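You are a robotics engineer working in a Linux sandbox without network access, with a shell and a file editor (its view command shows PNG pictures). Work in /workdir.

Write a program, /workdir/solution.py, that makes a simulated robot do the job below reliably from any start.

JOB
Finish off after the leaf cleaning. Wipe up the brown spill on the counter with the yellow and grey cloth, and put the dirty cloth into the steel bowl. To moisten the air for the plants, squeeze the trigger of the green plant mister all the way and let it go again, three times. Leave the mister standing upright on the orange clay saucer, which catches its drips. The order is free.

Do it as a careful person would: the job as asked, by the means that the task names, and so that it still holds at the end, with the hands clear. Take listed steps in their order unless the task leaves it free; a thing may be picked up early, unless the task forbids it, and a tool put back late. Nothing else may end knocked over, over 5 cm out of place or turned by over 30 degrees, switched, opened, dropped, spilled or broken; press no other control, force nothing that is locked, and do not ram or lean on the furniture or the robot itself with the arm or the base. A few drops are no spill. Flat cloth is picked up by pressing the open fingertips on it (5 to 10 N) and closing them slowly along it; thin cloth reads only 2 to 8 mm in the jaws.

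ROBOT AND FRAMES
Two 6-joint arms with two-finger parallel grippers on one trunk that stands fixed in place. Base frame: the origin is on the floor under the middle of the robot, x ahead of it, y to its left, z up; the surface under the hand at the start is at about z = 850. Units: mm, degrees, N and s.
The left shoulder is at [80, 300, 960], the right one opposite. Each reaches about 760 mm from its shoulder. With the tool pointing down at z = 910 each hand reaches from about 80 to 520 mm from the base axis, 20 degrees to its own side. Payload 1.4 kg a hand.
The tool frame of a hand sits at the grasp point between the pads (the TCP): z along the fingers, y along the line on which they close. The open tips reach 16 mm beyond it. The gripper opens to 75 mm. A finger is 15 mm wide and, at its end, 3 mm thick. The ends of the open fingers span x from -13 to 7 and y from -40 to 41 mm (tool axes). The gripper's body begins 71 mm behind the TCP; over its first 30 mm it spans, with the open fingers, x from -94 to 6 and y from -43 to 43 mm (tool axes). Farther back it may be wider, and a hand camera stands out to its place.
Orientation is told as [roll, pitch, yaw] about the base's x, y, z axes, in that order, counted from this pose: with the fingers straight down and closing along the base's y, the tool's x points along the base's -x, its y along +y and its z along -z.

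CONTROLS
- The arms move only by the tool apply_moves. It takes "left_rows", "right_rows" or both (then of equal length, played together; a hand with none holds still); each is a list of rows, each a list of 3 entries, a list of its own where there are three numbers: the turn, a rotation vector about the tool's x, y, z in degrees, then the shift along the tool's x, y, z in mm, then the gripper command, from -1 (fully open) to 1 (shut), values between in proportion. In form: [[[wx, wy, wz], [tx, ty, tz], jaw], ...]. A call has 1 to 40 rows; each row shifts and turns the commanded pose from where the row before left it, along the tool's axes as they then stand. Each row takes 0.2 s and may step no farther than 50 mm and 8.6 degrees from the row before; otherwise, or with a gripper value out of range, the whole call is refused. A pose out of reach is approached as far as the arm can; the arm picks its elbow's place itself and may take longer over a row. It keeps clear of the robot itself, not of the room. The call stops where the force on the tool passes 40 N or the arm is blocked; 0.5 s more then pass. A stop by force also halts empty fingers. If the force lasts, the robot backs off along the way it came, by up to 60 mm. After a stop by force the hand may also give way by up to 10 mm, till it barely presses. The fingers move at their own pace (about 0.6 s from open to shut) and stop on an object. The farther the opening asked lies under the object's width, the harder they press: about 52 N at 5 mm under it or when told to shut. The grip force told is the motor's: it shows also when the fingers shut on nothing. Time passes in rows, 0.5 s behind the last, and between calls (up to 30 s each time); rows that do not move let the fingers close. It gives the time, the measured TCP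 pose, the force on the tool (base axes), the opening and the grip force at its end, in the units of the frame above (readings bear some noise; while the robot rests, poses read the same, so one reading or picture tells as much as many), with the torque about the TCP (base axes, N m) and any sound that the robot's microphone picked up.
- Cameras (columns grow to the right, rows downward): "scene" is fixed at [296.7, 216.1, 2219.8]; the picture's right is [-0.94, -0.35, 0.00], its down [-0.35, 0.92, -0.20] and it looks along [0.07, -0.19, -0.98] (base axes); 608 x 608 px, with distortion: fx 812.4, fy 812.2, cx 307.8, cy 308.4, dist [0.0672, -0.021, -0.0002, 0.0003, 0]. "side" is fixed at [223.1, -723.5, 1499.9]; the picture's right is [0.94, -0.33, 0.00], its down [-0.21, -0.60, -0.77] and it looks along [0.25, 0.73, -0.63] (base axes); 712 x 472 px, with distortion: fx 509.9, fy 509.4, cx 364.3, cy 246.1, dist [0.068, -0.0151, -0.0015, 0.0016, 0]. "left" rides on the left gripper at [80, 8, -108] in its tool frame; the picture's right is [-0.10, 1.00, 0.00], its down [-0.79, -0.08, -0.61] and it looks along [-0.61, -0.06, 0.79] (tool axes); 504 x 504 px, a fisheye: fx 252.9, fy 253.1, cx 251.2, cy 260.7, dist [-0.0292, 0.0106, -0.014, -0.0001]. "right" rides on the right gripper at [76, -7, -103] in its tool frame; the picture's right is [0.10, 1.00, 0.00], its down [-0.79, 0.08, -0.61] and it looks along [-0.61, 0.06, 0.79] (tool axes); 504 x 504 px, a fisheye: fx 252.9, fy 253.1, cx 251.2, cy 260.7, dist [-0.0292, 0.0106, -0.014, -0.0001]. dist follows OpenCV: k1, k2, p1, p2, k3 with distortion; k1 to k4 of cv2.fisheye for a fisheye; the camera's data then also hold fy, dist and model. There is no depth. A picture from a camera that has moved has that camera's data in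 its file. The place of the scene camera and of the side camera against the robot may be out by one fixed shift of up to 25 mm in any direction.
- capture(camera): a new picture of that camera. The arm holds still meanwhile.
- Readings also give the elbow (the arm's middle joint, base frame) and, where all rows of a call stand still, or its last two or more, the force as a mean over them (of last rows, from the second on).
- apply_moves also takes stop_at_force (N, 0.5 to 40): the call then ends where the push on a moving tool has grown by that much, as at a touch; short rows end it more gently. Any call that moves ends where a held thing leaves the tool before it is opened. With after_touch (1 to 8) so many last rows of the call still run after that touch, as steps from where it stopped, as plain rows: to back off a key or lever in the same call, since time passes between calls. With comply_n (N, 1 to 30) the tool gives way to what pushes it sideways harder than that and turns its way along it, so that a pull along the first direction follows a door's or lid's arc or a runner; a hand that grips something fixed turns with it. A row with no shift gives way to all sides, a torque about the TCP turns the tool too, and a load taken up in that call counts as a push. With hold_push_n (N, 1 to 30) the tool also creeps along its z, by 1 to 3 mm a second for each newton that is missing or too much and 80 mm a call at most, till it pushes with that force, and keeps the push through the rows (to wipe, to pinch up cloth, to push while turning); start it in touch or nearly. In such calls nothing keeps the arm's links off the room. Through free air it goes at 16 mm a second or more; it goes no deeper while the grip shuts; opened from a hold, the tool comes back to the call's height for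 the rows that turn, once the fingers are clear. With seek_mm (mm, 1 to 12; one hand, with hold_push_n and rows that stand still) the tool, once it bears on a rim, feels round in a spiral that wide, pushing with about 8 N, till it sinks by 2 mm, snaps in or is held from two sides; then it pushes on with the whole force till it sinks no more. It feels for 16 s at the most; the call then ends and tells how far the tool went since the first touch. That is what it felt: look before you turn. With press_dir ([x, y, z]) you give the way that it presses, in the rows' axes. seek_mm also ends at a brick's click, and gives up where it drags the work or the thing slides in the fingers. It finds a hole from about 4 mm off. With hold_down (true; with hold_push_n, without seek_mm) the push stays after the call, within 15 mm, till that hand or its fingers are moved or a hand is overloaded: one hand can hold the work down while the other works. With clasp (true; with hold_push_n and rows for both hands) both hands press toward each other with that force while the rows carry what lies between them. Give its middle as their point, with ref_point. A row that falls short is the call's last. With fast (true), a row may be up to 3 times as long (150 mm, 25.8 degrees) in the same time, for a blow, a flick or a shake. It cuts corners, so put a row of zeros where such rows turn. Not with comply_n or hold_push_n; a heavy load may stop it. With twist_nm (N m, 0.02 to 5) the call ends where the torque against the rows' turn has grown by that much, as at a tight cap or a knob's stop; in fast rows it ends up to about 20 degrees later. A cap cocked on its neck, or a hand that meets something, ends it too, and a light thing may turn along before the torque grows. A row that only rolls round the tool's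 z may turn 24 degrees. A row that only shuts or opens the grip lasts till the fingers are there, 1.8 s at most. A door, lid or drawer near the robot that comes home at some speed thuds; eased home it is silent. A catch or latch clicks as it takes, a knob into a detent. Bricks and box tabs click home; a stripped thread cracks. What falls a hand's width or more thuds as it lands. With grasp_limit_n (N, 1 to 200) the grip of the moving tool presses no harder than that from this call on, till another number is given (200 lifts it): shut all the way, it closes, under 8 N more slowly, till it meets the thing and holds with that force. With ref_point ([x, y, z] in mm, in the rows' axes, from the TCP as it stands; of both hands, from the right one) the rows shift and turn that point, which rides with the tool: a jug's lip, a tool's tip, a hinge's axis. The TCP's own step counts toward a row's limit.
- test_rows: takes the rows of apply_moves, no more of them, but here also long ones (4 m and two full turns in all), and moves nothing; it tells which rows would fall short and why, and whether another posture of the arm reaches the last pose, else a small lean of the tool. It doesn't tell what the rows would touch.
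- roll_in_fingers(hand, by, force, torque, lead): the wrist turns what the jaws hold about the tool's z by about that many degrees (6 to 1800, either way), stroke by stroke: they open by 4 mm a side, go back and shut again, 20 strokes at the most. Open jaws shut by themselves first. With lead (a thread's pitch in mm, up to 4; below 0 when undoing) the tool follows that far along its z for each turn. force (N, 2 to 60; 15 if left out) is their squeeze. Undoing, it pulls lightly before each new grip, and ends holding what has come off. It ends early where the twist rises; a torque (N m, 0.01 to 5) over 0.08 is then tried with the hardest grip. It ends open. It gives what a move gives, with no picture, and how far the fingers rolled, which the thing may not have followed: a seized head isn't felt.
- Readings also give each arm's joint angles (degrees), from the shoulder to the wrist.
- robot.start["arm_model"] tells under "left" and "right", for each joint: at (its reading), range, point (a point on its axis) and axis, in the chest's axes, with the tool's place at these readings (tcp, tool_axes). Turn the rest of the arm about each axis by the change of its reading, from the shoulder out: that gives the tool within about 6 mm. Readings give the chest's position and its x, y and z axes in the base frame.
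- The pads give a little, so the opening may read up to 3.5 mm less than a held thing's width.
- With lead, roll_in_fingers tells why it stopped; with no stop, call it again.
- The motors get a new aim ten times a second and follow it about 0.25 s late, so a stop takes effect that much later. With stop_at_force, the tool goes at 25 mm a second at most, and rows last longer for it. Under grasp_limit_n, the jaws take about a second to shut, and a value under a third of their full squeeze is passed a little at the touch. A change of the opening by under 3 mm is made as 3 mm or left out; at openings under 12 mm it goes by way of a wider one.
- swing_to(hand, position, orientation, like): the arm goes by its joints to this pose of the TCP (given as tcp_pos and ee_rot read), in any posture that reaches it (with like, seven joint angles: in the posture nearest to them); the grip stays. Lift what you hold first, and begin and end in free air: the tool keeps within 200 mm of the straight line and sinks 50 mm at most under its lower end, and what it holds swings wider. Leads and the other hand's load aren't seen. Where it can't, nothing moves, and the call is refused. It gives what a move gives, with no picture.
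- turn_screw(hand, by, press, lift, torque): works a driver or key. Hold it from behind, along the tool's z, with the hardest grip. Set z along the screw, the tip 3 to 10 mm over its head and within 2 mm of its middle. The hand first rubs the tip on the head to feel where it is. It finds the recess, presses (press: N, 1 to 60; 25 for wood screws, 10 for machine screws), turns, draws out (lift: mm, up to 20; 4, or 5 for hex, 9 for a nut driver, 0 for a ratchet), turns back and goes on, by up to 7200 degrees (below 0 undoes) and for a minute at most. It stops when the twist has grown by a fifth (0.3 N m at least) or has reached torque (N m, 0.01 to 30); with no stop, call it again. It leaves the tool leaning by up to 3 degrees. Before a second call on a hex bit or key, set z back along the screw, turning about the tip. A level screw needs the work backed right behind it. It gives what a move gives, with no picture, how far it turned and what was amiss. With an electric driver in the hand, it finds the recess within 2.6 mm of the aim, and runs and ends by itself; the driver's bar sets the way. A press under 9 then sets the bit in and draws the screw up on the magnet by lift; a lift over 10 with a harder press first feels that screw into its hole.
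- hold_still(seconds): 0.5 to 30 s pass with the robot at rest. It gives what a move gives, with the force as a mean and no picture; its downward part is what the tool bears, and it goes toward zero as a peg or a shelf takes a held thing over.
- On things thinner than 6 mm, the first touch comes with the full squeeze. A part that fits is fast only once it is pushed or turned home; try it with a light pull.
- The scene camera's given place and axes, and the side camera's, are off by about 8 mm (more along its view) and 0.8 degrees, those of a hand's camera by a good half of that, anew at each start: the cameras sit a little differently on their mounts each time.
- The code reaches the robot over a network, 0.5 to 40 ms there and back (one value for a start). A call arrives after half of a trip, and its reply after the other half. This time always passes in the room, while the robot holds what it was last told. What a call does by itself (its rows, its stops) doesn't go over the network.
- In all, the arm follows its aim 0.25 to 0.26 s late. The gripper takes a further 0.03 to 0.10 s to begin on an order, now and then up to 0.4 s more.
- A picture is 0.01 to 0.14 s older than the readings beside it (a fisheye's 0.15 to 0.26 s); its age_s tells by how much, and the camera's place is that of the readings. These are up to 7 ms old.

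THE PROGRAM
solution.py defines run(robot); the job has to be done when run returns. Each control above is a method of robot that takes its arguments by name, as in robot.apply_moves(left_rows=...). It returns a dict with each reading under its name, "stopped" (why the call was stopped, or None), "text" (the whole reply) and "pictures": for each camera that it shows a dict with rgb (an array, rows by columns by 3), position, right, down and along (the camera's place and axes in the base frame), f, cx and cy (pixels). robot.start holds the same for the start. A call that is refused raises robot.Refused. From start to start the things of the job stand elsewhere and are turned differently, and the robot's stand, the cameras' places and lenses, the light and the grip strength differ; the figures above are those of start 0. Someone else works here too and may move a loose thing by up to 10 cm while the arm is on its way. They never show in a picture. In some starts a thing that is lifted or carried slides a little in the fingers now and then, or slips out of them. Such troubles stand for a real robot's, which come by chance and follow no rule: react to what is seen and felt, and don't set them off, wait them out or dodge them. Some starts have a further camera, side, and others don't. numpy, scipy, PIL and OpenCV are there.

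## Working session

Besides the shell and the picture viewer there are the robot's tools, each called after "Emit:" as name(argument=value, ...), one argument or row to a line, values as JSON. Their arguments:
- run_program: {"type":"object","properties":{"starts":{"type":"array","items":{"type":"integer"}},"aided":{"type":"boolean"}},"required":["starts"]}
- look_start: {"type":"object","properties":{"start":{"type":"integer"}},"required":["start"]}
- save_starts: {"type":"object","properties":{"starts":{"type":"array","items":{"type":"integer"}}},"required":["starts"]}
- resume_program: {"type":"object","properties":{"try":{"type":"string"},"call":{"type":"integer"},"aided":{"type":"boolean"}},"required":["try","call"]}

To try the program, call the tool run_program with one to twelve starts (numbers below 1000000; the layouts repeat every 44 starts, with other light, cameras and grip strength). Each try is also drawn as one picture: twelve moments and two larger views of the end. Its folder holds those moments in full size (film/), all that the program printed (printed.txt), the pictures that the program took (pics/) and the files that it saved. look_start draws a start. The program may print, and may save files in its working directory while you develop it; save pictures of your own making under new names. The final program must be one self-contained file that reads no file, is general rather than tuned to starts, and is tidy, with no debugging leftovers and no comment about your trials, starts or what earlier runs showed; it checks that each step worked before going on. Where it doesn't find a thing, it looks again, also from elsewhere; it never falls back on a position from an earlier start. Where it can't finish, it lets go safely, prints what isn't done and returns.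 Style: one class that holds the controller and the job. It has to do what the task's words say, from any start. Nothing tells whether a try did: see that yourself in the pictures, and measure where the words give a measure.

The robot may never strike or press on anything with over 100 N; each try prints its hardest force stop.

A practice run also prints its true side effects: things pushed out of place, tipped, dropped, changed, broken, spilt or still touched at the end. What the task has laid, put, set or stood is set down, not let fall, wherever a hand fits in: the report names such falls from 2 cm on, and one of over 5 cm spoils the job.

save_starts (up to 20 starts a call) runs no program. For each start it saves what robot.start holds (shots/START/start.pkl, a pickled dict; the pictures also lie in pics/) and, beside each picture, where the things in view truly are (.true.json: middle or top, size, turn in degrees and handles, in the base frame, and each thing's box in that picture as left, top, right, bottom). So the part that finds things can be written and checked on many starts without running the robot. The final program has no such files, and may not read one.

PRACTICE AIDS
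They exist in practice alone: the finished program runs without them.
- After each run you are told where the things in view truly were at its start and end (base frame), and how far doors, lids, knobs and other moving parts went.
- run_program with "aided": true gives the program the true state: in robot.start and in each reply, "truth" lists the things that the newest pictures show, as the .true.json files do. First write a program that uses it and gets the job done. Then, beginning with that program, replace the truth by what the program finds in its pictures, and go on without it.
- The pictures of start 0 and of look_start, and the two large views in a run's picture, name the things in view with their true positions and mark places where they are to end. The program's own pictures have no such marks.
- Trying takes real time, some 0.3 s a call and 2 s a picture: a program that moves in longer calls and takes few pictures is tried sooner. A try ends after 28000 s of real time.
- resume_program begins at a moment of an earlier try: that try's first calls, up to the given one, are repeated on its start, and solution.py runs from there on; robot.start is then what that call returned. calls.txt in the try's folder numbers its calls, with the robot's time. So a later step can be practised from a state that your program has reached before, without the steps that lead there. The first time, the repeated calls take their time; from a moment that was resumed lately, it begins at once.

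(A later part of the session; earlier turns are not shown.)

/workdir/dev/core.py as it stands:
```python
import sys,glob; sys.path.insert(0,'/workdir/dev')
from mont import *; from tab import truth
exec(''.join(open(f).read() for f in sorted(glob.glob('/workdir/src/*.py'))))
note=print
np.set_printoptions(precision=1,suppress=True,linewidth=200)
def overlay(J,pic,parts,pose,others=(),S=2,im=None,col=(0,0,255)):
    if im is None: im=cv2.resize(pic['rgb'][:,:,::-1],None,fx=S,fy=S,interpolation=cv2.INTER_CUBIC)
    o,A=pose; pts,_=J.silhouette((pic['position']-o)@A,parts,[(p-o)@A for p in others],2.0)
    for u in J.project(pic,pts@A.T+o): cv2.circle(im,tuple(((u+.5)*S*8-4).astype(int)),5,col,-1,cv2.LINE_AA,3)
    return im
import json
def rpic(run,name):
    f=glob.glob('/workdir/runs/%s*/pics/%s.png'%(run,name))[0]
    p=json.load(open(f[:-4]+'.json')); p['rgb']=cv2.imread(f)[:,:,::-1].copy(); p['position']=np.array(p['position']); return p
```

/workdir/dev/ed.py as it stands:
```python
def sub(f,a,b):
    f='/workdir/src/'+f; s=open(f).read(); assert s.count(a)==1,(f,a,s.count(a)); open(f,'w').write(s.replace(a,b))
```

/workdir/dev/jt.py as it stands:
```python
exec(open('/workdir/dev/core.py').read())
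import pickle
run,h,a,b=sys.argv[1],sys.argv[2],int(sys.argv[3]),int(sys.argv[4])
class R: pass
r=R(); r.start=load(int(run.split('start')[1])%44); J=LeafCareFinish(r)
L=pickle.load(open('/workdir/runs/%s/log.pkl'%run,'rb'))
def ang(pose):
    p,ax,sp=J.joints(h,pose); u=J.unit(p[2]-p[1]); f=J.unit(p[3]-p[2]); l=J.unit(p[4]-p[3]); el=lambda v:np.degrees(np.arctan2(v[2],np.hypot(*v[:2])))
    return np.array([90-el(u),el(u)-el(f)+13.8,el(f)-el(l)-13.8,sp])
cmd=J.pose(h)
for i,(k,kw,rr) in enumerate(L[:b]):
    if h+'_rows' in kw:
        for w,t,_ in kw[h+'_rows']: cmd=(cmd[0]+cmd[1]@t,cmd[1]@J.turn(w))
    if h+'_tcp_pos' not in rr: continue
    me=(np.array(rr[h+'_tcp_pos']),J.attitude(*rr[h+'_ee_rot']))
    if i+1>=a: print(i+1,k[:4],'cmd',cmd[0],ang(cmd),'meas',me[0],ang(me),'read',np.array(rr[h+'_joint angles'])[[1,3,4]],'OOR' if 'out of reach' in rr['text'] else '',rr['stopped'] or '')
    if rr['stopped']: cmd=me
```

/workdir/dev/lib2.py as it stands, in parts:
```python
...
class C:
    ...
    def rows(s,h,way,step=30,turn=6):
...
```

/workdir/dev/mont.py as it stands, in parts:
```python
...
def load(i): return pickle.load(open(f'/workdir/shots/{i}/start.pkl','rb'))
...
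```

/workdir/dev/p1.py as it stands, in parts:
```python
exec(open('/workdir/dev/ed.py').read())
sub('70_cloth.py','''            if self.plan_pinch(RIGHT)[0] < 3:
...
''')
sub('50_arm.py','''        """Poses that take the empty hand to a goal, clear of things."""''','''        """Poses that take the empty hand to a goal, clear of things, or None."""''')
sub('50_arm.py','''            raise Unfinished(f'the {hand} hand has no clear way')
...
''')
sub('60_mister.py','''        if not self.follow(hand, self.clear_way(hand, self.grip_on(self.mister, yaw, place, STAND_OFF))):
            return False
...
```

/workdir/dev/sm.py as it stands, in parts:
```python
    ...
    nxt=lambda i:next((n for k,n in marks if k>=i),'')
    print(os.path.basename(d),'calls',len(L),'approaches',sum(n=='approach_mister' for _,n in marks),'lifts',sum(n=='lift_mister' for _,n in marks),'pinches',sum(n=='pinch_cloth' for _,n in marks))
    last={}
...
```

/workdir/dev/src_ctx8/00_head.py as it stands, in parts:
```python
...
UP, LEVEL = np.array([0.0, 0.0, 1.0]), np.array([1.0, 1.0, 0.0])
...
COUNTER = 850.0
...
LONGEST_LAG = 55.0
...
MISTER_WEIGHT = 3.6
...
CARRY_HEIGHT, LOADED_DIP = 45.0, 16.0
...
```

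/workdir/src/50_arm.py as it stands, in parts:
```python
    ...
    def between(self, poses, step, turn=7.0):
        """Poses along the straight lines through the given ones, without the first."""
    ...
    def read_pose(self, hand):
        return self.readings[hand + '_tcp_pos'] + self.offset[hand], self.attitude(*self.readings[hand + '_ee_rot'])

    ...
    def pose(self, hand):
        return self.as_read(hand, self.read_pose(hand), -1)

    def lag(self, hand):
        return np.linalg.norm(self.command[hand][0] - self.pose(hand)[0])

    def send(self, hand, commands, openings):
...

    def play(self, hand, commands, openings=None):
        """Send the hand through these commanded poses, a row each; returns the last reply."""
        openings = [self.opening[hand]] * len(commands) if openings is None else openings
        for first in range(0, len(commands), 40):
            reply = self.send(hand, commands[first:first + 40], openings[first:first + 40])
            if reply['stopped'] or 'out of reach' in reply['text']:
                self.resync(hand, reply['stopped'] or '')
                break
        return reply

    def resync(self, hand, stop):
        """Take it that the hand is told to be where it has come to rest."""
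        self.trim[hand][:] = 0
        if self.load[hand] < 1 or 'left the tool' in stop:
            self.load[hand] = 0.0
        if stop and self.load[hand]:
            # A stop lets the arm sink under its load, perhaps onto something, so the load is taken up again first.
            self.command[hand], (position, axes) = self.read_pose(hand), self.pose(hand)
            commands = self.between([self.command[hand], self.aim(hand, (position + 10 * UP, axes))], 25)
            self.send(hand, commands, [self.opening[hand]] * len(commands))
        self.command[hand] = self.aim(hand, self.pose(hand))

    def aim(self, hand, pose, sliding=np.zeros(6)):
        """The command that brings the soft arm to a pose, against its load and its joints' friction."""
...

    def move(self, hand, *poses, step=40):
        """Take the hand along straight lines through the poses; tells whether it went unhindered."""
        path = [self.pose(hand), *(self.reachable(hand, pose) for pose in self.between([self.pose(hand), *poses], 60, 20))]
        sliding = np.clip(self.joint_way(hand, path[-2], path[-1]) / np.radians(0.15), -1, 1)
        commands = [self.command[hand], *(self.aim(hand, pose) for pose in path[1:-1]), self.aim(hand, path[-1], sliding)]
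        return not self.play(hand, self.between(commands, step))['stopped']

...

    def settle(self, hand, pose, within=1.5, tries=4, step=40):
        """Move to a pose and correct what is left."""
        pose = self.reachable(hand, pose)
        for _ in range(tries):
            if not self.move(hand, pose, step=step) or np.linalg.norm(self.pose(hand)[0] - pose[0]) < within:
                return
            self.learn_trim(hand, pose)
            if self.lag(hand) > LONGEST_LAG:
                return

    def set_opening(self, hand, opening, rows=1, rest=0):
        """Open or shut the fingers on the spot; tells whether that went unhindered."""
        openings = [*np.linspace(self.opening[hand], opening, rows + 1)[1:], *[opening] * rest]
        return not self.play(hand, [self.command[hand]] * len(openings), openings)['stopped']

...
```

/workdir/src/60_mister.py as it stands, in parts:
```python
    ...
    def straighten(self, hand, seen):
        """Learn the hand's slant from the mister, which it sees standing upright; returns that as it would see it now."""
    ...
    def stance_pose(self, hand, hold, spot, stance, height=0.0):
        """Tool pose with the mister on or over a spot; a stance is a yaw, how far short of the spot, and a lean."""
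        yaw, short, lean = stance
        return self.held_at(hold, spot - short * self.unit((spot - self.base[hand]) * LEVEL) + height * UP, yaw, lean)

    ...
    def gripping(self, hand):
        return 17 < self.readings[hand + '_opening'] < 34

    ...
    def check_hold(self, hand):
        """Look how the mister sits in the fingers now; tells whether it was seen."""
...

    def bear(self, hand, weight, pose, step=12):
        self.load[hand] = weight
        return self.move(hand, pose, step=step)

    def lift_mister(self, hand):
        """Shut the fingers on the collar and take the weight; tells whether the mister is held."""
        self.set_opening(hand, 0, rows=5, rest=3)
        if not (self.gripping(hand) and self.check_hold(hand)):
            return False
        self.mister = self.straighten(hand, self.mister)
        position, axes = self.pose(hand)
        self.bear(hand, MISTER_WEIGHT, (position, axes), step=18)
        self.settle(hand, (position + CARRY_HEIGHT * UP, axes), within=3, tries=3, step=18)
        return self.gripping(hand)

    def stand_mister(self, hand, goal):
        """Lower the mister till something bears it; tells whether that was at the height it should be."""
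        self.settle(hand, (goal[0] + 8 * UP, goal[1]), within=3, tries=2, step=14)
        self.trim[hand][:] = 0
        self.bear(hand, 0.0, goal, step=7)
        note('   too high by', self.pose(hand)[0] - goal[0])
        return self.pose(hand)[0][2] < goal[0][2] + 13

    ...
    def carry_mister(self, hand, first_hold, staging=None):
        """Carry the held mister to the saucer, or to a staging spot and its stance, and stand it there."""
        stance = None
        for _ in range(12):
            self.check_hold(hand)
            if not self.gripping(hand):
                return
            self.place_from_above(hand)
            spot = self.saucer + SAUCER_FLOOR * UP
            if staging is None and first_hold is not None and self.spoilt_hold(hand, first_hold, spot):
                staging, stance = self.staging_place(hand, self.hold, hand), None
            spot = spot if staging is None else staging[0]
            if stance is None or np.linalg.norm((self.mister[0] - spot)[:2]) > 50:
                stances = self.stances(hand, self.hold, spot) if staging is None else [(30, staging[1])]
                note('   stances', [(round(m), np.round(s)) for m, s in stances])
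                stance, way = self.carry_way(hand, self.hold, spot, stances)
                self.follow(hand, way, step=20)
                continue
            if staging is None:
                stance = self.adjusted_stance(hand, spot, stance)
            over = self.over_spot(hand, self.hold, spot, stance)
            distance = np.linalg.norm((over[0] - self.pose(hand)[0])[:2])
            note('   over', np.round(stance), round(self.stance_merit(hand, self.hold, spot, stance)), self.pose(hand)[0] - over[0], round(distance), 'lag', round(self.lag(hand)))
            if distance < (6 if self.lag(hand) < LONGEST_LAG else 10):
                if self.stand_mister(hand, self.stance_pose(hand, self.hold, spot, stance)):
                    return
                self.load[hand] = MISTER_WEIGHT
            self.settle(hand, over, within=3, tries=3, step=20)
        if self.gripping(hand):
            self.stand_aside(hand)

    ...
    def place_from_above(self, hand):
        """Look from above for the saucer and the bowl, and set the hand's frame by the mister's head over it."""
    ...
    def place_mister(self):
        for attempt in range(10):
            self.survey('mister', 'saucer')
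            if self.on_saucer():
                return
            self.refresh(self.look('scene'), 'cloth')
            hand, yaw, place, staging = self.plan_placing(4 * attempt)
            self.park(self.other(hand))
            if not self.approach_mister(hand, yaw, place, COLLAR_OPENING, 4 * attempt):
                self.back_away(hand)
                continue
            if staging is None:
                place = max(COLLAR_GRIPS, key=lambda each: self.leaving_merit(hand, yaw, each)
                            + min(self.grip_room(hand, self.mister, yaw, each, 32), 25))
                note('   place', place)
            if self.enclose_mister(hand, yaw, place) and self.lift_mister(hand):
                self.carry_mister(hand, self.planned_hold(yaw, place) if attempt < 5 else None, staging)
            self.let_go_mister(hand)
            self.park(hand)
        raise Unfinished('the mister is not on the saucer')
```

```bash
cd /workdir && python dev/jt.py 031_start113 right 72 100 | cut -c1-150; echo;  python dev/jt.py 025_start69 right 70 82 | cut -c1-150; echo; python dev/jt.py 025_start253 right 84 95 | cut -c1-150; echo; python dev/jt.py 024_start173 right 135 142 | cut -c1-150; sed -n 70,73p runs/026_start69/calls.txt;  sed -n 72,76p runs/025_start69/calls.txt; sed -n 90,93p runs/025_start253/calls.txt; sed -n 135,139p runs/024_start173/calls.txt
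```

```text
72 appl cmd [ 646.7   53.9 1017.5] [ 52.1  70.5 -38.1  61.8] meas [ 644.9   53.6 1024.7] [ 51.3  70.6 -38.   62. ] read [ 51.3  70.6 -38. ]  
73 hold cmd [ 646.7   53.9 1017.5] [ 52.1  70.5 -38.1  61.8] meas [ 644.9   53.6 1024.7] [ 51.3  70.6 -38.   62. ] read [ 51.3  70.6 -38. ]  
75 appl cmd [ 644.9   54.  1067.6] [ 49.7  69.3 -41.9  59.4] meas [ 644.8   53.4 1028.2] [ 51.1  70.6 -38.2  62. ] read [ 51.1  70.5 -38.2]  
76 appl cmd [ 642.4   52.4 1120.2] [ 46.3  63.7 -33.3  48.1] meas [ 645.5   55.7 1044.4] [ 50.   65.  -27.   50.6] read [ 50.   64.9 -26.9]  stopped i
77 appl cmd [ 644.4   55.  1100. ] [ 47.5  62.5 -29.   45.9] meas [ 644.7   55.1 1036.3] [ 50.1  64.9 -25.1  50.5] read [ 50.1  64.9 -25. ]  stopped i
78 hold cmd [ 644.7   55.1 1036.3] [ 50.1  64.9 -25.1  50.5] meas [ 644.7   55.1 1036.1] [ 50.1  64.9 -25.1  50.5] read [ 50.1  64.9 -25. ]  
81 appl cmd [ 690.8  -40.2 1089.1] [ 43.5  71.8 -33.3  64.6] meas [ 689.9  -39.8 1030.2] [ 45.9  73.4 -28.8  68.2] read [ 45.9  73.3 -28.7]  stopped i
82 appl cmd [ 690.2  -39.7 1088.9] [ 43.3  71.1 -31.1  63.1] meas [ 688.8  -39.9 1029.4] [ 45.7  73.6 -28.2  68.6] read [ 45.7  73.4 -28. ]  stopped i
83 hold cmd [ 688.8  -39.9 1029.4] [ 45.7  73.6 -28.2  68.6] meas [ 688.8  -39.9 1029.3] [ 45.7  73.5 -28.2  68.5] read [ 45.7  73.4 -28. ]  
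86 appl cmd [ 722.4 -115.4 1084.4] [ 43.1  73.  -33.3  67.4] meas [ 720.4 -114.  1029.4] [ 45.3  75.4 -31.   72.7] read [ 45.4  75.3 -30.9]  stopped i
87 appl cmd [ 720.5 -113.9 1090.5] [ 42.6  73.1 -33.6  67.6] meas [ 720.6 -113.2 1029.3] [ 45.3  74.7 -29.6  71.1] read [ 45.3  74.6 -29.5]  stopped i
88 hold cmd [ 720.6 -113.2 1029.3] [ 45.3  74.7 -29.6  71.1] meas [ 720.6 -113.2 1029.3] [ 45.3  74.7 -29.6  71.2] read [ 45.3  74.6 -29.5]  
91 appl cmd [ 735.5 -172.3 1077. ] [ 42.6  74.5 -32.7  70.6] meas [ 728.2 -140.1 1029.1] [ 44.9  75.9 -30.6  73.9] read [ 44.8  75.9 -30.6]  stopped i
92 appl cmd [ 728.4 -140.  1091. ] [ 42.2  73.6 -33.3  68.8] meas [ 727.9 -139.1 1029.4] [ 44.8  75.8 -30.3  73.7] read [ 44.8  75.8 -30.3]  stopped i
93 hold cmd [ 727.9 -139.1 1029.4] [ 44.8  75.8 -30.3  73.7] meas [ 727.9 -139.1 1029.4] [ 44.8  75.8 -30.3  73.7] read [ 44.8  75.8 -30.3]  
96 appl cmd [ 736.5 -182.  1072.1] [ 43.7  72.6 -30.9  66.4] meas [ 727.4 -160.6 1036.6] [ 44.4  74.2 -27.8  70.1] read [ 44.4  74.2 -27.8]  
98 appl cmd [ 697.9 -256.1 1079. ] [ 37.4  81.2 -33.4  81.4] meas [ 694.8 -250.1 1041. ] [ 39.1  82.2 -30.2  79.3] read [ 39.1  82.1 -30.1]  
100 hold cmd [ 697.9 -256.1 1079. ] [ 37.4  81.2 -33.4  81.4] meas [ 697.3 -258.5 1040.8] [ 39.2  82.  -30.1  81.1] read [ 39.2  82.1 -30.1]  

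70 appl cmd [ 646.5   51.7 1027.9] [ 52.   68.7 -37.1  58. ] meas [ 643.6   49.4 1025.5] [ 51.6  70.5 -39.1  61.9] read [ 51.6  70.5 -38.9]  
71 hold cmd [ 646.5   51.7 1027.9] [ 52.   68.7 -37.1  58. ] meas [ 643.6   49.4 1025.5] [ 51.6  70.5 -39.1  61.9] read [ 51.6  70.4 -38.9]  
73 appl cmd [ 644.1   51.5 1075.8] [ 49.7  67.9 -41.3  56.5] meas [ 643.5   50.5 1029.2] [ 51.4  70.4 -39.1  61.7] read [ 51.4  70.4 -39.1]  
74 appl cmd [ 641.5   47.8 1128.1] [ 46.3  62.2 -32.7  45.4] meas [ 642.8   50.  1049.6] [ 49.2  66.  -28.2  52.6] read [ 49.2  65.8 -28. ]  stopped i
75 appl cmd [ 641.4   49.2 1104.1] [ 46.7  63.5 -30.1  47.8] meas [ 643.6   50.5 1064.5] [ 48.8  65.2 -29.2  51.1] read [ 48.7  65.2 -29.2]  
76 hold cmd [ 641.4   49.2 1104.1] [ 46.7  63.5 -30.1  47.8] meas [ 643.4   50.6 1065.6] [ 48.7  65.2 -29.4  51.1] read [ 48.7  65.2 -29.3]  
79 appl cmd [ 660.3  -45.4 1135.3] [ 37.4  75.6 -36.4  73.3] meas [ 662.6  -45.6 1104.5] [ 38.8  76.8 -34.8  76.1] read [ 38.8  76.8 -34.8]  
81 appl cmd [ 677.2 -128.3 1123.4] [ 37.   76.5 -34.5  73.6] meas [ 675.5 -128.8 1103.6] [ 37.   78.8 -34.   74.1] read [ 37.   78.8 -34. ]  

86 appl cmd [ 788.8 -209.2 1120.4] [ 62.3  38.5 -28.1  12. ] meas [ 796.6 -216.6 1047.9] [ 65.1  40.2 -22.3  13.6] read [ 65.1  40.2 -22.3]  
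87 hold cmd [ 788.8 -209.2 1120.4] [ 62.3  38.5 -28.1  12. ] meas [ 796.8 -216.5 1052. ] [ 65.1  40.2 -23.2  13.6] read [ 65.1  40.2 -23.1]  
90 appl cmd [ 789.8 -202.6 1089. ] [ 63.6  43.6 -35.   17.4] meas [ 795.5 -209.5 1036.4] [ 65.7  44.4 -30.   18.3] read [ 65.6  44.5 -30. ]  
91 appl cmd [ 788.8 -208.2 1096. ] [ 62.3  44.2 -33.9  18.1] meas [ 793.7 -211.5 1026.5] [ 65.   46.2 -29.3  20.5] read [ 65.   46.3 -29.3]  stopped i
92 appl cmd [ 790.1 -212.  1089.4] [ 62.4  43.7 -31.7  17.5] meas [ 793.7 -211.7 1031.4] [ 64.6  46.1 -29.   20.4] read [ 64.7  46.1 -29.1]  
93 appl cmd [ 794.4 -210.4 1024.3] [ 65.7  45.9 -30.2  20.1] meas [ 793.7 -210.2 1025.7] [ 65.   46.1 -28.9  20.4] read [ 65.   46.1 -28.9]  
94 appl cmd [ 793.2 -210.  1030.7] [ 64.7  45.3 -27.5  19.4] meas [ 793.8 -210.5 1026.7] [ 65.   45.8 -28.3  19.9] read [ 65.   45.8 -28.3]  
95 appl cmd [ 793.2 -210.  1030.7] [ 64.7  45.3 -27.5  19.4] meas [ 793.7 -210.2 1026.6] [ 65.   45.8 -28.3  20.1] read [ 64.9  45.9 -28.3]  

137 appl cmd [ 733.3 -176.1 1073.4] [ 42.1  75.5 -32.9  73.1] meas [ 728.4 -177.9 1064.6] [ 41.3  78.2 -33.9  79.4] read [ 41.3  78.1 -33.9]  stopped 
138 appl cmd [ 725.5 -178.4 1126.3] [ 38.7  75.8 -36.6  73.7] meas [ 730.6 -177.3 1063.3] [ 41.7  76.5 -31.3  75.3] read [ 41.7  76.5 -31.3]  
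139 hold cmd [ 725.5 -178.4 1126.3] [ 38.7  75.8 -36.6  73.7] meas [ 730.6 -177.3 1062.4] [ 41.7  76.4 -30.9  75. ] read [ 41.7  76.4 -30.9]  
142 appl cmd [ 773.7 -187.  1097. ] [ 51.8  51.6 -17.2  27.8] meas [ 775.9 -184.9 1050. ] [ 54.8  49.8 -11.   25.3] read [ 54.8  49.7 -10.9]  
70 71.7 s capture
71 73.9 s apply_moves
72 75.0 s apply_moves
73 76.1 s apply_moves
72 70.7 s capture
73 72.0 s apply_moves
74 74.3 s apply_moves
75 75.5 s apply_moves
76 76.5 s hold_still
90 89.1 s apply_moves
91 90.3 s apply_moves
92 91.6 s apply_moves
93 94.1 s apply_moves
135 133.5 s capture
136 133.7 s capture
137 138.3 s apply_moves
138 139.5 s apply_moves
139 140.5 s hold_still
```

```bash
cd /workdir && cat > solution.py <<'E'
import numpy as np
from scipy.spatial.transform import Rotation
np.set_printoptions(precision=1,suppress=True,linewidth=200)
def att(r): return Rotation.from_euler('xyz',r,degrees=True).as_matrix()@np.diag([-1.,1,-1])
def run(robot):
    r=robot.hold_still(seconds=0.5)
    A=att(r['right_ee_rot']); up=A.T@[0,0,1.]; cmd=1017.5
    def go(dz,n=1,zeros=0,**kw):
        nonlocal cmd,r
        t=r['time_s']
        r=robot.apply_moves(right_rows=[[[0,0,0],(up*dz/n).tolist(),1]]*n+[[[0,0,0],[0,0,0],1]]*zeros,**kw); cmd+=dz
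        z=r['right_tcp_pos'][2]
        print('dz',dz,'n',n,zeros,'cmd %.0f z %.1f gap %.0f'%(cmd,z,cmd-z),'dt %.1f'%(r['time_s']-t),'F',r['right_wrist_force'],(r['stopped'] or '')[:60])
        if r['stopped']: cmd=z
    for i in range(12): go(10)
    go(0); go(0,zeros=5); go(30,2); go(-30,2); go(-30,2); go(45,3); go(-45,3); go(45,1); go(-45,3); go(45,9)
E
```

```text
(no output)
```

Emit:
resume_program(
  try="031_start113",
  call=74,
  aided=true,
)

```text
start 113: the program ran to its end; ended at 97 s after 23 calls; force stops 0; side effects: mister/cap is still touched; picture: runs/032_start113/film.png
truly, at the start (base frame, mm): microfibre cloth middle [457.0, 190.0, 856.0], its own corners [[582.0, 112.0, 853.0], [598.0, 179.0, 858.0], [346.0, 129.0, 859.0], [323.0, 117.0, 854.0]], 57% lying open; steel mixing bowl middle [450.0, -220.0, 912.0], turned -90.0 degrees; trigger of the mister middle [660.0, 79.0, 1030.0], turned to -0.0 degrees (shut 0.0, open 20.0); plant mister middle [660.0, 40.0, 931.0], turned -90.0 degrees; plant saucer middle [708.0, -228.0, 864.0], turned 178.0 degrees; mid-height leaf at the front of the middle plant middle [543.0, 451.0, 1011.0], turned to 0.0 degrees (shut 0.0, open 55.0); wilted leaf middle [608.0, 420.0, 975.0], turned -90.0 degrees; largest low leaf at the front of the middle plant middle [560.0, 486.0, 988.0], turned to 0.0 degrees (shut 0.0, open 55.0); long leaf of the back plant middle [630.0, 280.0, 1054.0], turned to 0.4 degrees (shut 0.0, open 55.0); low leaf at the front right of the left plant middle [380.0, 609.0, 952.0], turned to 0.5 degrees (shut 0.0, open 55.0); dark leaf of the left plant middle [501.0, 563.0, 1040.0], turned to 0.8 degrees (shut 0.0, open 55.0); mid-height leaf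 at the front right of the middle p middle [624.0, 410.0, 1004.0], turned to 0.3 degrees (shut 0.0, open 55.0); stalk of the mid-height leaf at the front of the m middle [595.0, 479.0, 1003.0], turned to 0.1 degrees (shut 0.0, open -45.0); high leaf at the front of the middle plant middle [569.0, 521.0, 1029.0], turned to 0.1 degrees (shut 0.0, open 55.0); second largest low leaf at the front of the middle middle [578.0, 513.0, 982.0], turned to -0.0 degrees (shut 0.0, open 55.0); stalk of the largest low leaf at the front of the  middle [602.0, 488.0, 979.0], turned to 0.0 degrees (shut 0.0, open -45.0)
truly, at the end (base frame, mm): microfibre cloth middle [457.0, 190.0, 856.0], its own corners [[582.0, 112.0, 853.0], [598.0, 179.0, 858.0], [346.0, 129.0, 859.0], [323.0, 117.0, 854.0]], 57% lying open; steel mixing bowl middle [450.0, -220.0, 912.0], turned -90.0 degrees; trigger of the mister middle [662.0, 91.0, 1130.0], turned to -0.0 degrees (shut 0.0, open 20.0); plant mister middle [658.0, 47.0, 1033.0], turned -89.0 degrees; plant saucer middle [708.0, -228.0, 864.0], turned 178.0 degrees; spray head of the mister middle [659.0, 58.0, 1068.0], turned -89.0 degrees; smaller high leaf at the right of the back plant middle [800.0, 203.0, 1112.0], turned to 0.1 degrees (shut 0.0, open 55.0); mid-height leaf at the front right of the back pla middle [762.0, 221.0, 1027.0], turned to 0.1 degrees (shut 0.0, open 55.0); larger high leaf at the right of the back plant middle [826.0, 205.0, 1074.0], turned to 0.0 degrees (shut 0.0, open 55.0); long leaf of the back plant middle [630.0, 280.0, 1054.0], turned to 0.4 degrees (shut 0.0, open 55.0); stalk of the low leaf at the front right of the ba middle [758.0, 230.0, 977.0], turned to -0.0 degrees (shut 0.0, open -45.0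); larger mid-height leaf at the right of the back pl middle [856.0, 164.0, 1005.0], turned to 0.5 degrees (shut 0.0, open 55.0); low leaf at the front right of the back plant middle [720.0, 208.0, 923.0], turned to 0.0 degrees (shut 0.0, open 55.0); stalk of the long leaf of the back plant middle [722.0, 287.0, 1033.0], turned to 0.1 degrees (shut 0.0, open -45.0); stalk of the smaller high leaf at the right of the middle [806.0, 257.0, 1052.0], turned to 0.3 degrees (shut 0.0, open 45.0); mid-height leaf at the front of the middle plant middle [543.0, 451.0, 1011.0], turned to 0.0 degrees (shut 0.0, open 55.0)
truly, parts that move: trigger of the mister turns from 0 (shut) to 20 (open) degrees: -0 at the start, -0 to 20 on the way, -0 at the end; mid-height leaf at the front of the middle plant turns from 0 (shut) to 55 (open) degrees: 0 at the start, 0 to 0 on the way, 0 at the end; largest low leaf at the front of the middle plant turns from 0 (shut) to 55 (open) degrees: 0 at the start, 0 to 0 on the way, 0 at the end; long leaf of the back plant turns from 0 (shut) to 55 (open) degrees: 0.4 at the start, 0.4 to 0.4 on the way, 0.4 at the end; low leaf at the front right of the left plant turns from 0 (shut) to 55 (open) degrees: 0.5 at the start, 0.5 to 0.5 on the way, 0.5 at the end; dark leaf of the left plant turns from 0 (shut) to 55 (open) degrees: 0.8 at the start, 0.8 to 0.8 on the way, 0.8 at the end; mid-height leaf at the front right of the middle p turns from 0 (shut) to 55 (open) degrees: 0.3 at the start, 0.3 to 0.3 on the way, 0.3 at the end; stalk of the mid-height leaf at the front of the m turns from 0 (shut) to -45 (open) degrees: 0.1 at the start, 0.1 to 0.1 on the way, 0.1 at the end
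dz 10 n 1 0 cmd 1028 z 1025.6 gap 2 dt 0.7 F [0.1, 0.7, 0.0] 
dz 10 n 1 0 cmd 1038 z 1026.7 gap 11 dt 0.7 F [-2.8, -2.0, -2.5] 
dz 10 n 1 0 cmd 1048 z 1027.9 gap 20 dt 0.8 F [-1.4, -0.3, -4.4] 
dz 10 n 1 0 cmd 1058 z 1029.1 gap 28 dt 0.7 F [-4.3, -3.4, -4.4] 
dz 10 n 1 0 cmd 1068 z 1029.9 gap 38 dt 0.8 F [-3.7, -3.6, -5.5] 
dz 10 n 1 0 cmd 1078 z 1031.0 gap 46 dt 0.7 F [-2.5, -2.4, -5.6] 
dz 10 n 1 0 cmd 1088 z 1037.8 gap 50 dt 0.7 F [1.6, 1.8, -4.7] 
dz 10 n 1 0 cmd 1098 z 1045.6 gap 52 dt 0.8 F [-0.3, -1.1, -6.1] 
dz 10 n 1 0 cmd 1108 z 1057.9 gap 50 dt 0.7 F [-0.3, 0.0, -6.2] 
dz 10 n 1 0 cmd 1118 z 1070.5 gap 47 dt 0.8 F [-1.6, -1.1, -5.5] 
dz 10 n 1 0 cmd 1128 z 1082.7 gap 45 dt 0.7 F [-4.1, -2.2, -5.4] 
dz 10 n 1 0 cmd 1138 z 1098.1 gap 39 dt 0.8 F [-4.3, -3.1, -4.9] 
dz 0 n 1 0 cmd 1138 z 1098.3 gap 39 dt 0.7 F [-2.3, -2.7, -5.1] 
dz 0 n 1 5 cmd 1138 z 1098.4 gap 39 dt 1.7 F [-2.8, -1.7, -5.2] 
dz 30 n 2 0 cmd 1168 z 1137.1 gap 30 dt 1.0 F [-13.1, -10.3, -9.1] 
dz -30 n 2 0 cmd 1138 z 1079.3 gap 58 dt 0.9 F [12.5, 11.1, -0.8] 
dz -30 n 2 0 cmd 1108 z 1057.8 gap 50 dt 1.0 F [9.6, 7.5, -1.3] 
dz 45 n 3 0 cmd 1152 z 1124.9 gap 28 dt 1.1 F [-7.6, -5.6, -6.7] 
dz -45 n 3 0 cmd 1108 z 1061.3 gap 46 dt 1.2 F [6.8, 5.6, -1.9] 
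dz 45 n 1 0 cmd 1152 z 1121.3 gap 31 dt 0.7 F [-11.1, -9.8, -6.0] 
dz -45 n 3 0 cmd 1108 z 1056.4 gap 51 dt 1.1 F [8.9, 8.1, -0.7] 
dz 45 n 9 0 cmd 1152 z 1128.3 gap 24 dt 2.4 F [-8.9, -7.5, -5.3]
```

```bash
cd /workdir && cat > solution.py <<'E'
import numpy as np
from scipy.spatial.transform import Rotation
np.set_printoptions(precision=1,suppress=True,linewidth=200)
def att(r): return Rotation.from_euler('xyz',r,degrees=True).as_matrix()@np.diag([-1.,1,-1])
def run(robot):
    r=robot.hold_still(seconds=0.5)
    def meas(): return np.array(r['right_tcp_pos']),att(r['right_ee_rot'])
    P0,A0=meas(); cmd=[np.array([646.7,53.9,1017.5]),A0]
    def go(z,pitch,n=1,zeros=0,say=True,y=0,**kw):
        nonlocal r
        t=r['time_s']; rows=[]
        P=np.array([P0[0],P0[1]+y,z]); A=A0@Rotation.from_rotvec([0,-pitch,0.74*pitch],degrees=True).as_matrix()
        w=Rotation.from_matrix(cmd[1].T@A).as_rotvec(degrees=True)/n; d=(P-cmd[0])/n; B=cmd[1]
        for i in range(n):
            rows.append([w.tolist(),(B.T@d).tolist(),1]); B=B@Rotation.from_rotvec(w,degrees=True).as_matrix()
        r=robot.apply_moves(right_rows=rows+[[[0,0,0],[0,0,0],1]]*zeros,**kw); cmd[:]=P,A
        m=meas()
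        if say or r['stopped']: print('z',z,'p',pitch,'n',n,zeros,'z %.1f gap %.0f ang %.1f'%(m[0][2],np.linalg.norm(P-m[0]),np.linalg.norm(Rotation.from_matrix(m[1].T@A).as_rotvec(degrees=True))),'dt %.1f'%(r['time_s']-t),(r['stopped'] or '')[:52])
        if r['stopped']: cmd[:]=m
    def down(): go(1024,0,10,say=False); print()
    go(1068,5.8,3); go(1120,6,3); down()
    go(1068,5.8,3); go(1120,6,3); down()
    go(1068,5.8,3); go(1120,6,3,3); down()
    go(1068,5.8,3); go(1120,6,8); down()
    go(1068,0,3); go(1120,0,3); down()
    go(1120,6,6); down()
    go(1120,6,12); down()
    go(1068,5.8,3); go(1085,6,1); go(1100,6,1); go(1120,6,1); go(1120,6,5,y=-60); go(1120,6,5); down()
    go(1068,5.8,3); go(1120,6,2); down()
    go(1068,5.8,3); go(1120,6,4); down()
    go(1068,5.8,3); go(1120,6,5); down()
E
```

```text
(no output)
```

Emit:
resume_program(
  try="031_start113",
  call=74,
  aided=true,
)

```text
start 113: the program crashed; ended at 115 s after 22 calls; force stops 0; side effects: mister/cap is still touched; picture: runs/033_start113/film.png
truly, at the start (base frame, mm): microfibre cloth middle [457.0, 190.0, 856.0], its own corners [[582.0, 112.0, 853.0], [598.0, 179.0, 858.0], [346.0, 129.0, 859.0], [323.0, 117.0, 854.0]], 57% lying open; steel mixing bowl middle [450.0, -220.0, 912.0], turned -90.0 degrees; trigger of the mister middle [660.0, 79.0, 1030.0], turned to -0.0 degrees (shut 0.0, open 20.0); plant mister middle [660.0, 40.0, 931.0], turned -90.0 degrees; plant saucer middle [708.0, -228.0, 864.0], turned 178.0 degrees; mid-height leaf at the front of the middle plant middle [543.0, 451.0, 1011.0], turned to 0.0 degrees (shut 0.0, open 55.0); wilted leaf middle [608.0, 420.0, 975.0], turned -90.0 degrees; largest low leaf at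 the front of the middle plant middle [560.0, 486.0, 988.0], turned to 0.0 degrees (shut 0.0, open 55.0); long leaf of the back plant middle [630.0, 280.0, 1054.0], turned to 0.4 degrees (shut 0.0, open 55.0); low leaf at the front right of the left plant middle [380.0, 609.0, 952.0], turned to 0.5 degrees (shut 0.0, open 55.0); dark leaf of the left plant middle [501.0, 563.0, 1040.0], turned to 0.8 degrees (shut 0.0, open 55.0); mid-height leaf at the front right of the middle p middle [624.0, 410.0, 1004.0], turned to 0.3 degrees (shut 0.0, open 55.0); stalk of the mid-height leaf at the front of the m middle [595.0, 479.0, 1003.0], turned to 0.1 degrees (shut 0.0, open -45.0); high leaf at the front of the middle plant middle [569.0, 521.0, 1029.0], turned to 0.1 degrees (shut 0.0, open 55.0); second largest low leaf at the front of the middle middle [578.0, 513.0, 982.0], turned to -0.0 degrees (shut 0.0, open 55.0); stalk of the largest low leaf at the front of the  middle [602.0, 488.0, 979.0], turned to 0.0 degrees (shut 0.0, open -45.0)
truly, at the end (base frame, mm): microfibre cloth middle [457.0, 190.0, 856.0], its own corners [[582.0, 112.0, 853.0], [598.0, 179.0, 858.0], [346.0, 129.0, 859.0], [323.0, 117.0, 854.0]], 57% lying open; steel mixing bowl middle [450.0, -220.0, 912.0], turned -90.0 degrees; trigger of the mister middle [662.0, 89.0, 1030.0], turned to -0.0 degrees (shut 0.0, open 20.0); plant mister middle [662.0, 50.0, 931.0], turned -89.0 degrees; plant saucer middle [708.0, -228.0, 864.0], turned 178.0 degrees; spray head of the mister middle [662.0, 59.0, 967.0], turned -89.0 degrees; low leaf at the front right of the back plant middle [720.0, 208.0, 923.0], turned to 0.0 degrees (shut 0.0, open 55.0); mid-height leaf at the front right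 of the back pla middle [762.0, 221.0, 1027.0], turned to 0.1 degrees (shut 0.0, open 55.0); stalk of the low leaf at the front right of the ba middle [758.0, 230.0, 977.0], turned to -0.0 degrees (shut 0.0, open -45.0); larger mid-height leaf at the right of the back pl middle [856.0, 164.0, 1005.0], turned to 0.5 degrees (shut 0.0, open 55.0); smaller high leaf at the right of the back plant middle [800.0, 203.0, 1112.0], turned to 0.1 degrees (shut 0.0, open 55.0); larger high leaf at the right of the back plant middle [826.0, 205.0, 1074.0], turned to 0.0 degrees (shut 0.0, open 55.0); long leaf of the back plant middle [630.0, 280.0, 1054.0], turned to 0.4 degrees (shut 0.0, open 55.0); stalk of the mid-height leaf at the front right of middle [786.0, 256.0, 1002.0], turned to 0.0 degrees (shut 0.0, open -45.0); stalk of the long leaf of the back plant middle [722.0, 287.0, 1033.0], turned to 0.1 degrees (shut 0.0, open -45.0); mid-height leaf at the front of the middle plant middle [543.0, 451.0, 1011.0], turned to 0.0 degrees (shut 0.0, open 55.0)
truly, parts that move: trigger of the mister turns from 0 (shut) to 20 (open) degrees: -0 at the start, -0 to -0 on the way, -0 at the end; mid-height leaf at the front of the middle plant turns from 0 (shut) to 55 (open) degrees: 0 at the start, 0 to 0 on the way, 0 at the end; largest low leaf at the front of the middle plant turns from 0 (shut) to 55 (open) degrees: 0 at the start, 0 to 0 on the way, 0 at the end; long leaf of the back plant turns from 0 (shut) to 55 (open) degrees: 0.4 at the start, 0.4 to 0.4 on the way, 0.4 at the end; low leaf at the front right of the left plant turns from 0 (shut) to 55 (open) degrees: 0.5 at the start, 0.5 to 0.5 on the way, 0.5 at the end; dark leaf of the left plant turns from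 0 (shut) to 55 (open) degrees: 0.8 at the start, 0.8 to 0.8 on the way, 0.8 at the end; mid-height leaf at the front right of the middle p turns from 0 (shut) to 55 (open) degrees: 0.3 at the start, 0.3 to 0.3 on the way, 0.3 at the end; stalk of the mid-height leaf at the front of the m turns from 0 (shut) to -45 (open) degrees: 0.1 at the start, 0.1 to 0.1 on the way, 0.1 at the end
z 1068 p 5.8 n 3 0 z 1028.0 gap 40 ang 6.8 dt 1.1 
z 1120 p 6 n 3 0 z 1064.7 gap 56 ang 8.0 dt 1.3 

z 1068 p 5.8 n 3 0 z 1035.9 gap 32 ang 6.5 dt 1.2 
z 1120 p 6 n 3 0 z 1067.9 gap 52 ang 7.6 dt 1.1 

z 1068 p 5.8 n 3 0 z 1033.1 gap 35 ang 6.9 dt 1.2 
z 1120 p 6 n 3 3 z 1043.7 gap 76 ang 11.7 dt 2.2 stopped in row 6 (right hand): the arm was blocked; 

z 1068 p 5.8 n 3 0 z 1026.1 gap 42 ang 6.8 dt 1.6 stopped in row 3 (right hand): the arm was blocked; 
z 1120 p 6 n 8 0 z 1081.1 gap 39 ang 4.4 dt 2.1 

z 1068 p 0 n 3 0 z 1026.9 gap 41 ang 3.8 dt 1.6 stopped in row 3 (right hand): the arm was blocked; 
z 1120 p 0 n 3 0 z 1070.9 gap 49 ang 6.5 dt 1.2 

z 1120 p 6 n 6 0 z 1047.1 gap 73 ang 11.0 dt 2.3 stopped in row 6 (right hand): the arm was blocked; 

z 1120 p 6 n 12 0 z 1084.0 gap 36 ang 3.9 dt 3.1 

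z 1068 p 5.8 n 3 0 z 1025.8 gap 42 ang 6.9 dt 1.6 stopped in row 3 (right hand): the arm was blocked; 
Traceback (most recent call last):
  File "solution.py", line 28, in run
    go(1068,5.8,3); go(1085,6,1); go(1100,6,1); go(1120,6,1); go(1120,6,5,y=-60); go(1120,6,5); down()
                    ~~^^^^^^^^^^
  File "solution.py", line 16, in go
    r=robot.apply_moves(right_rows=rows+[[[0,0,0],[0,0,0],1]]*zeros,**kw); cmd[:]=P,A
Refused: row 1 steps farther than a row can; nothing moved
```

```bash
cd /workdir && cat > dev/p2.py <<'E'
exec(open('/workdir/dev/ed.py').read())
sub('50_arm.py','''    def play(self, hand, commands, openings=None):
        """Send the hand through these commanded poses, a row each; returns the last reply."""
        openings = [self.opening[hand]] * len(commands) if openings is None else openings
        for first in range(0, len(commands), 40):
            reply = self.send(hand, commands[first:first + 40], openings[first:first + 40])
            if reply['stopped'] or 'out of reach' in reply['text']:
                self.resync(hand, reply['stopped'] or '')
                break
        return reply

    def resync(self, hand, stop):
        """Take it that the hand is told to be where it has come to rest."""
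        self.trim[hand][:] = 0
        if self.load[hand] < 1 or 'left the tool' in stop:
            self.load[hand] = 0.0
        if stop and self.load[hand]:
            # A stop lets the arm sink under its load, perhaps onto something, so the load is taken up again first.
            self.command[hand], (position, axes) = self.read_pose(hand), self.pose(hand)
            commands = self.between([self.command[hand], self.aim(hand, (position + 10 * UP, axes))], 25)
            self.send(hand, commands, [self.opening[hand]] * len(commands))
        self.command[hand] = self.aim(hand, self.pose(hand))
''','''    def play(self, hand, commands, openings=None, rows=40):
        """Send the hand through these commanded poses, in calls of so many rows; returns the last reply."""
        openings = [self.opening[hand]] * len(commands) if openings is None else openings
        for first in range(0, len(commands), rows):
            reply = self.send(hand, commands[first:first + rows], openings[first:first + rows])
            if reply['stopped'] or 'out of reach' in reply['text']:
                # The hand is now told to be where it has come to rest; after a stop the arm no longer holds up a load.
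                self.trim[hand][:] = 0
                if reply['stopped'] or self.load[hand] < 1:
                    self.load[hand] = 0.0
                self.command[hand] = self.aim(hand, self.pose(hand))
                break
        return reply
''')
sub('50_arm.py','''    def move(self, hand, *poses, step=40):''','''    def move(self, hand, *poses, step=40, rows=40):''')
sub('50_arm.py','''self.between(commands, step))['stopped']''','''self.between(commands, step), rows=rows)['stopped']''')
sub('50_arm.py','''    def settle(self, hand, pose, within=1.5, tries=4, step=40):''','''    def settle(self, hand, pose, within, tries, **pace):''')
sub('50_arm.py','''self.move(hand, pose, step=step) or np''','''self.move(hand, pose, **pace) or np''')
sub('60_mister.py','''    def bear(self, hand, weight, pose, step=12):
        self.load[hand] = weight
        return self.move(hand, pose, step=step)

    def lift_mister(self, hand):
        """Shut the fingers on the collar and take the weight; tells whether the mister is held."""
        self.set_opening(hand, 0, rows=5, rest=3)
        if not (self.gripping(hand) and self.check_hold(hand)):
            return False
        self.mister = self.straighten(hand, self.mister)
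        position, axes = self.pose(hand)
        self.bear(hand, MISTER_WEIGHT, (position, axes), step=18)
        self.settle(hand, (position + CARRY_HEIGHT * UP, axes), within=3, tries=3, step=18)
        return self.gripping(hand)
''','''    def bear(self, hand, weight, pose, step=12, rows=40):
        self.load[hand] = weight
        return self.move(hand, pose, step=step, rows=rows)

    def grip_mister(self, hand):
        """Shut the fingers on the collar; tells whether the mister is held."""
        self.set_opening(hand, 0, rows=5, rest=3)
        if not (self.gripping(hand) and self.check_hold(hand)):
            return False
        self.mister = self.straighten(hand, self.mister)
        return True

    def hoist(self, hand):
        """See to it that the arm bears the held mister well over the counter; tells whether it does."""
        for _ in range(4):
            position, axes = self.pose(hand)
            height = (position + axes @ self.hold[0])[2] - COUNTER
            if not self.gripping(hand) or (self.load[hand] and height > CARRY_HEIGHT / 2):
                return self.gripping(hand)
            # The loaded arm trails so far that a call of several rows may end as blocked.
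            if self.bear(hand, MISTER_WEIGHT, (position, axes), step=25, rows=1):
                self.settle(hand, (position + max(CARRY_HEIGHT - height, 10) * UP, axes), 3, 3, step=18, rows=1)
        return False
''')
sub('60_mister.py','''        for _ in range(12):
            self.check_hold(hand)
            if not self.gripping(hand):
                return
            self.place_from_above(hand)
''','''        for _ in range(12):
            if not self.hoist(hand):
                break
            self.check_hold(hand)
            self.place_from_above(hand)
''')
sub('60_mister.py','''            if distance < (6 if self.lag(hand) < LONGEST_LAG else 10):
                if self.stand_mister(hand, self.stance_pose(hand, self.hold, spot, stance)):
                    return
                self.load[hand] = MISTER_WEIGHT
            self.settle(hand, over, within=3, tries=3, step=20)
''','''            if distance > (6 if self.lag(hand) < LONGEST_LAG else 10):
                self.settle(hand, over, within=3, tries=3, step=20)
            elif self.stand_mister(hand, self.stance_pose(hand, self.hold, spot, stance)):
                return
''')
sub('60_mister.py','and self.lift_mister(hand):','and self.grip_mister(hand):')
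s=open('/workdir/dev/e.py').read().replace('lift_mister','grip_mister hoist'); open('/workdir/dev/e.py','w').write(s)
s=open('/workdir/dev/sm.py').read().replace("n=='lift_mister'","n in('lift_mister','grip_mister')"); open('/workdir/dev/sm.py','w').write(s)
E
python dev/p2.py && grep -n "settle(" src/*.py; awk '/lift_mister/{f=1} f' runs/031_start129/notes.txt | cut -c1-210 | head -40; python dev/lg.py 031_start129 79 106 | cut -c1-200
```

```text
src/50_arm.py:182:    def settle(self, hand, pose, within, tries, **pace):
src/60_mister.py:93:            self.settle(hand, self.grip_on(self.mister, yaw, place, back), within=2.5, tries=3, step=20)
src/60_mister.py:109:                self.settle(hand, self.grip_on(self.mister, yaw, place, 12), within=2, tries=3, step=10)
src/60_mister.py:110:            self.settle(hand, goal, within=1.5, tries=2, step=8)
src/60_mister.py:291:                self.settle(hand, (position + max(CARRY_HEIGHT - height, 10) * UP, axes), 3, 3, step=18, rows=1)
src/60_mister.py:296:        self.settle(hand, (goal[0] + 8 * UP, goal[1]), within=3, tries=2, step=14)
src/60_mister.py:320:            self.settle(hand, max(poses, key=lambda pose: self.ease(hand, [pose], with_mister=False, enough=15)),
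src/60_mister.py:355:                self.settle(hand, over, within=3, tries=3, step=20)
src/70_cloth.py:58:        self.settle(hand, (position + 25 * UP, axes), within=4, tries=2, step=20)
#80 lift_mister right -> True
#82 fit 16 r 0.94 foot [699.6  52.8 894.1] rot [-0.6  1.   9.5] edge [ -0.6   3.6 169.1] op 28.5 true [702.0, 36.0, 970.0] yaw -78.0 tilt 1 trig -0.0
   head 0.79 [-5.7 -7.   0. ]
   stances [(-2, array([19., 10.,  9.])), (-12, array([-11.,  13.,  12.])), (-13, array([29., 18., 10.]))]
#83 carry_way right -> ((18.8 10 9) ([ 678.8   20.4 1066. ]/[-6.8 83.   9.5] [ 720.5  -67.9 1132.1]/[-6.1 85.6  8.4] [ 768.2 -216.7 1127.6]/[-9.7 79.5 13.4] [ 777.2 -184.8 1046.6]/[-12.4  79.6  16.5]))
   shifts [12.  0.  0.]
   shifts [5. 1. 0.]
   shifts [3. 2. 0.]
   shifts [1. 0. 0.]
#93 fit 17 r 0.98 foot [ 801.5 -175.7  913.7] rot [  2.  -10.   16.8] edge [ -0.3   3.2 169.5] op 28.5 true [799.0, -188.0, 995.0] yaw -71.0 tilt 11 trig -0.0
   head 0.68 [10.7  2.1  0. ]
   over [19. 10.  9.] -8 [-2.5  0.7 13. ] 3 lag 46
   too high by [-1.2 -0.2 -3.8]
#102 fit 18 r 0.97 foot [ 807.9 -175.8  853.7] rot [ 1.5  0.8 16.6] edge [  2.   28.5 172.3] op 45.6 true [813.0, -185.0, 939.0] yaw -71.0 tilt 0 trig -0.0
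   head 0.77 [2.5 2.4 0. ]
   way out 14 23 110 [15. 15. 15. 15. 15. 12.  8.  4.  2.  5.  5.  7. 11.]
#104 let_go_mister right -> None
#106 on_saucer -> True
#106 attempt -> None
#107 plan_wipe left -> (25.0 35 -90 [480.  146.2 870. ])
   shifts [1. 0. 0.]
   shifts [0. 0. 0.]
   cloth by hand [-8.7 -3.7  0. ] 5013 26.412151021749466 35 -82.37306553413744
   pressed [-3.2  1.9 -0.4] [492.2 211.4 871.1] -7.0 28.890598596104986
   pinched 9.0 [ 1.  -1.8 -0.4]
#117 pinch_cloth left -> [492.2 211.4 871.1]/[ 99.2 113.4 -31.3]
#119 plan_wipe left -> (25.0 35 -90 [480.  146.2 870. ])
#121 plan_wipe left -> (25.0 35 -90 [480.  146.2 870. ])
#123 plan_wipe left -> (25.0 35 -90 [480.  146.2 870. ])
#126 spill_left -> (0.0 0.0)
#126 hand_over_place left -> [462.2  60.  850. ]
#132 attempt -> None
#133 cloth_in_bowl -> False
   shifts [0. 0. 0.]
   shifts [1. 0. 0.]
   shifts [1. 0. 2.]
   shifts [1. 0. 2.]
   cloth by hand [-7.2  1.8  0. ] 4651 22.958252309684127 35 60.78370915840339
   pressed [0.6 2.3 0.1] [471.9  81.  876.9] -6.137696654639833 44.05753295518044
   pinched 8.7 [ 3.2  2.  -0.2]
79 r 3 sum [-51.7  -0.7   2.9] pos [732.7, 48.4, 995.3] [-38.0, -89.5, 49.6] F [-4.7, -3.8, -4.8] op 28.5 elb [292.9, -155.9, 1033.9]
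80 r 3 sum [-51.4  -1.9  -3.9] pos [728.0, 43.9, 1040.8] [-33.9, -89.1, 45.5] F [6.3, 4.6, -6.2] op 28.5 elb [292.0, -158.1, 1039.0]
81 hold_still {'seconds': 0.5} ([702.0, 36.0, 970.0], 1)
82 capture {'camera': 'right'} ([702.0, 36.0, 970.0], 1)
83 capture {'camera': 'scene'} ([701.0, 36.0, 969.0], 1)
84 r 6 sum [-48.7 -85.1   6.9] pos [736.3, -38.3, 1119.4] [172.0, -82.7, -161.9] F [-14.4, -5.6, -5.9] op 28.5 elb [273.0, -202.9, 1115.0]
85 capture {'camera': 'scene'} ([705.0, -45.0, 981.0], 1)
86 r 7 sum [-17.1 -88.2  18.5] pos [773.1, -127.2, 1112.0] [-175.3, -85.0, -173.4] F [6.1, 2.0, -3.9] op 28.5 elb [292.0, -240.1, 1106.1]
87 capture {'camera': 'scene'} ([762.0, -126.0, 1057.0], 6)
88 r 7 sum [ -2.  -95.5   5. ] pos [801.5, -220.1, 1115.3] [174.8, -82.4, -159.8] F [-7.8, 0.9, -3.5] op 28.5 elb [317.9, -283.9, 1074.0]
89 capture {'camera': 'scene'} ([791.0, -217.0, 1099.0], 13)
90 r 5 sum [78.8 32.1 -0.3] pos [809.4, -188.4, 1048.0] [178.5, -80.4, -159.8] F [-3.3, -0.7, -3.3] op 28.5 elb [323.9, -275.0, 1058.1]
91 capture {'camera': 'scene'} ([800.0, -188.0, 995.0], 11)
92 hold_still {'seconds': 0.5} ([799.0, -188.0, 995.0], 11)
93 capture {'camera': 'right'} ([799.0, -188.0, 995.0], 11)
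94 capture {'camera': 'scene'} ([799.0, -188.0, 995.0], 11)
95 r 3 sum [32.4 -4.1 -8.8] pos [809.3, -189.6, 1021.9] [179.8, -80.2, -161.0] F [0.4, -1.6, -1.2] op 28.5 elb [325.0, -275.1, 1053.9]
96 r 1 sum [6.2 1.4 0.8] pos [811.0, -188.2, 1012.3] [178.7, -81.1, -159.9] F [-16.2, -1.7, -1.7] op 28.5 elb [326.8, -273.9, 1050.0]
97 r 10 sum [ 63.3  -0.6 -12.4] pos [810.6, -188.9, 994.1] [176.7, -82.5, -158.0] F [-1.8, -0.4, 2.5] op 28.5 elb [327.9, -274.1, 1047.0]
98 r 1 sum [-4.3  0.7 -0.6] pos [810.6, -189.8, 994.0] [176.4, -82.5, -157.8] F [-2.2, -0.8, -0.5] op 28.5 elb [328.0, -274.8, 1047.0]
99 r 1 sum [0. 0. 0.] pos [810.6, -189.8, 993.9] [176.5, -82.5, -157.8] F [-1.5, -1.9, 0.3] op 28.5 elb [328.0, -274.8, 1047.0]
100 r 6 sum [0. 0. 0.] pos [810.5, -189.6, 994.0] [176.4, -82.5, -157.8] F [-0.7, 0.6, 0.6] op 45.6 elb [328.0, -274.8, 1047.0]
101 hold_still {'seconds': 0.5} ([813.0, -185.0, 939.0], 0)
102 capture {'camera': 'right'} ([813.0, -185.0, 939.0], 0)
103 capture {'camera': 'scene'} ([813.0, -185.0, 939.0], 0)
104 r 13 sum [-159.1    0.7   10.4] pos [787.8, -196.0, 1134.3] [178.1, -72.7, -159.6] F [6.3, 0.1, -1.2] op 45.6 elb [303.1, -279.1, 1099.0]
105 r 21 sum [ 108.3 -340.1 -432.4] pos [260.0, -467.6, 1061.7] [-1.1, -48.2, -38.8] F [1.5, 1.0, -2.1] op 45.6 elb [-40.0, -218.0, 1178.0]
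106 capture {'camera': 'scene'} ([813.0, -185.0, 939.0], 0)
```

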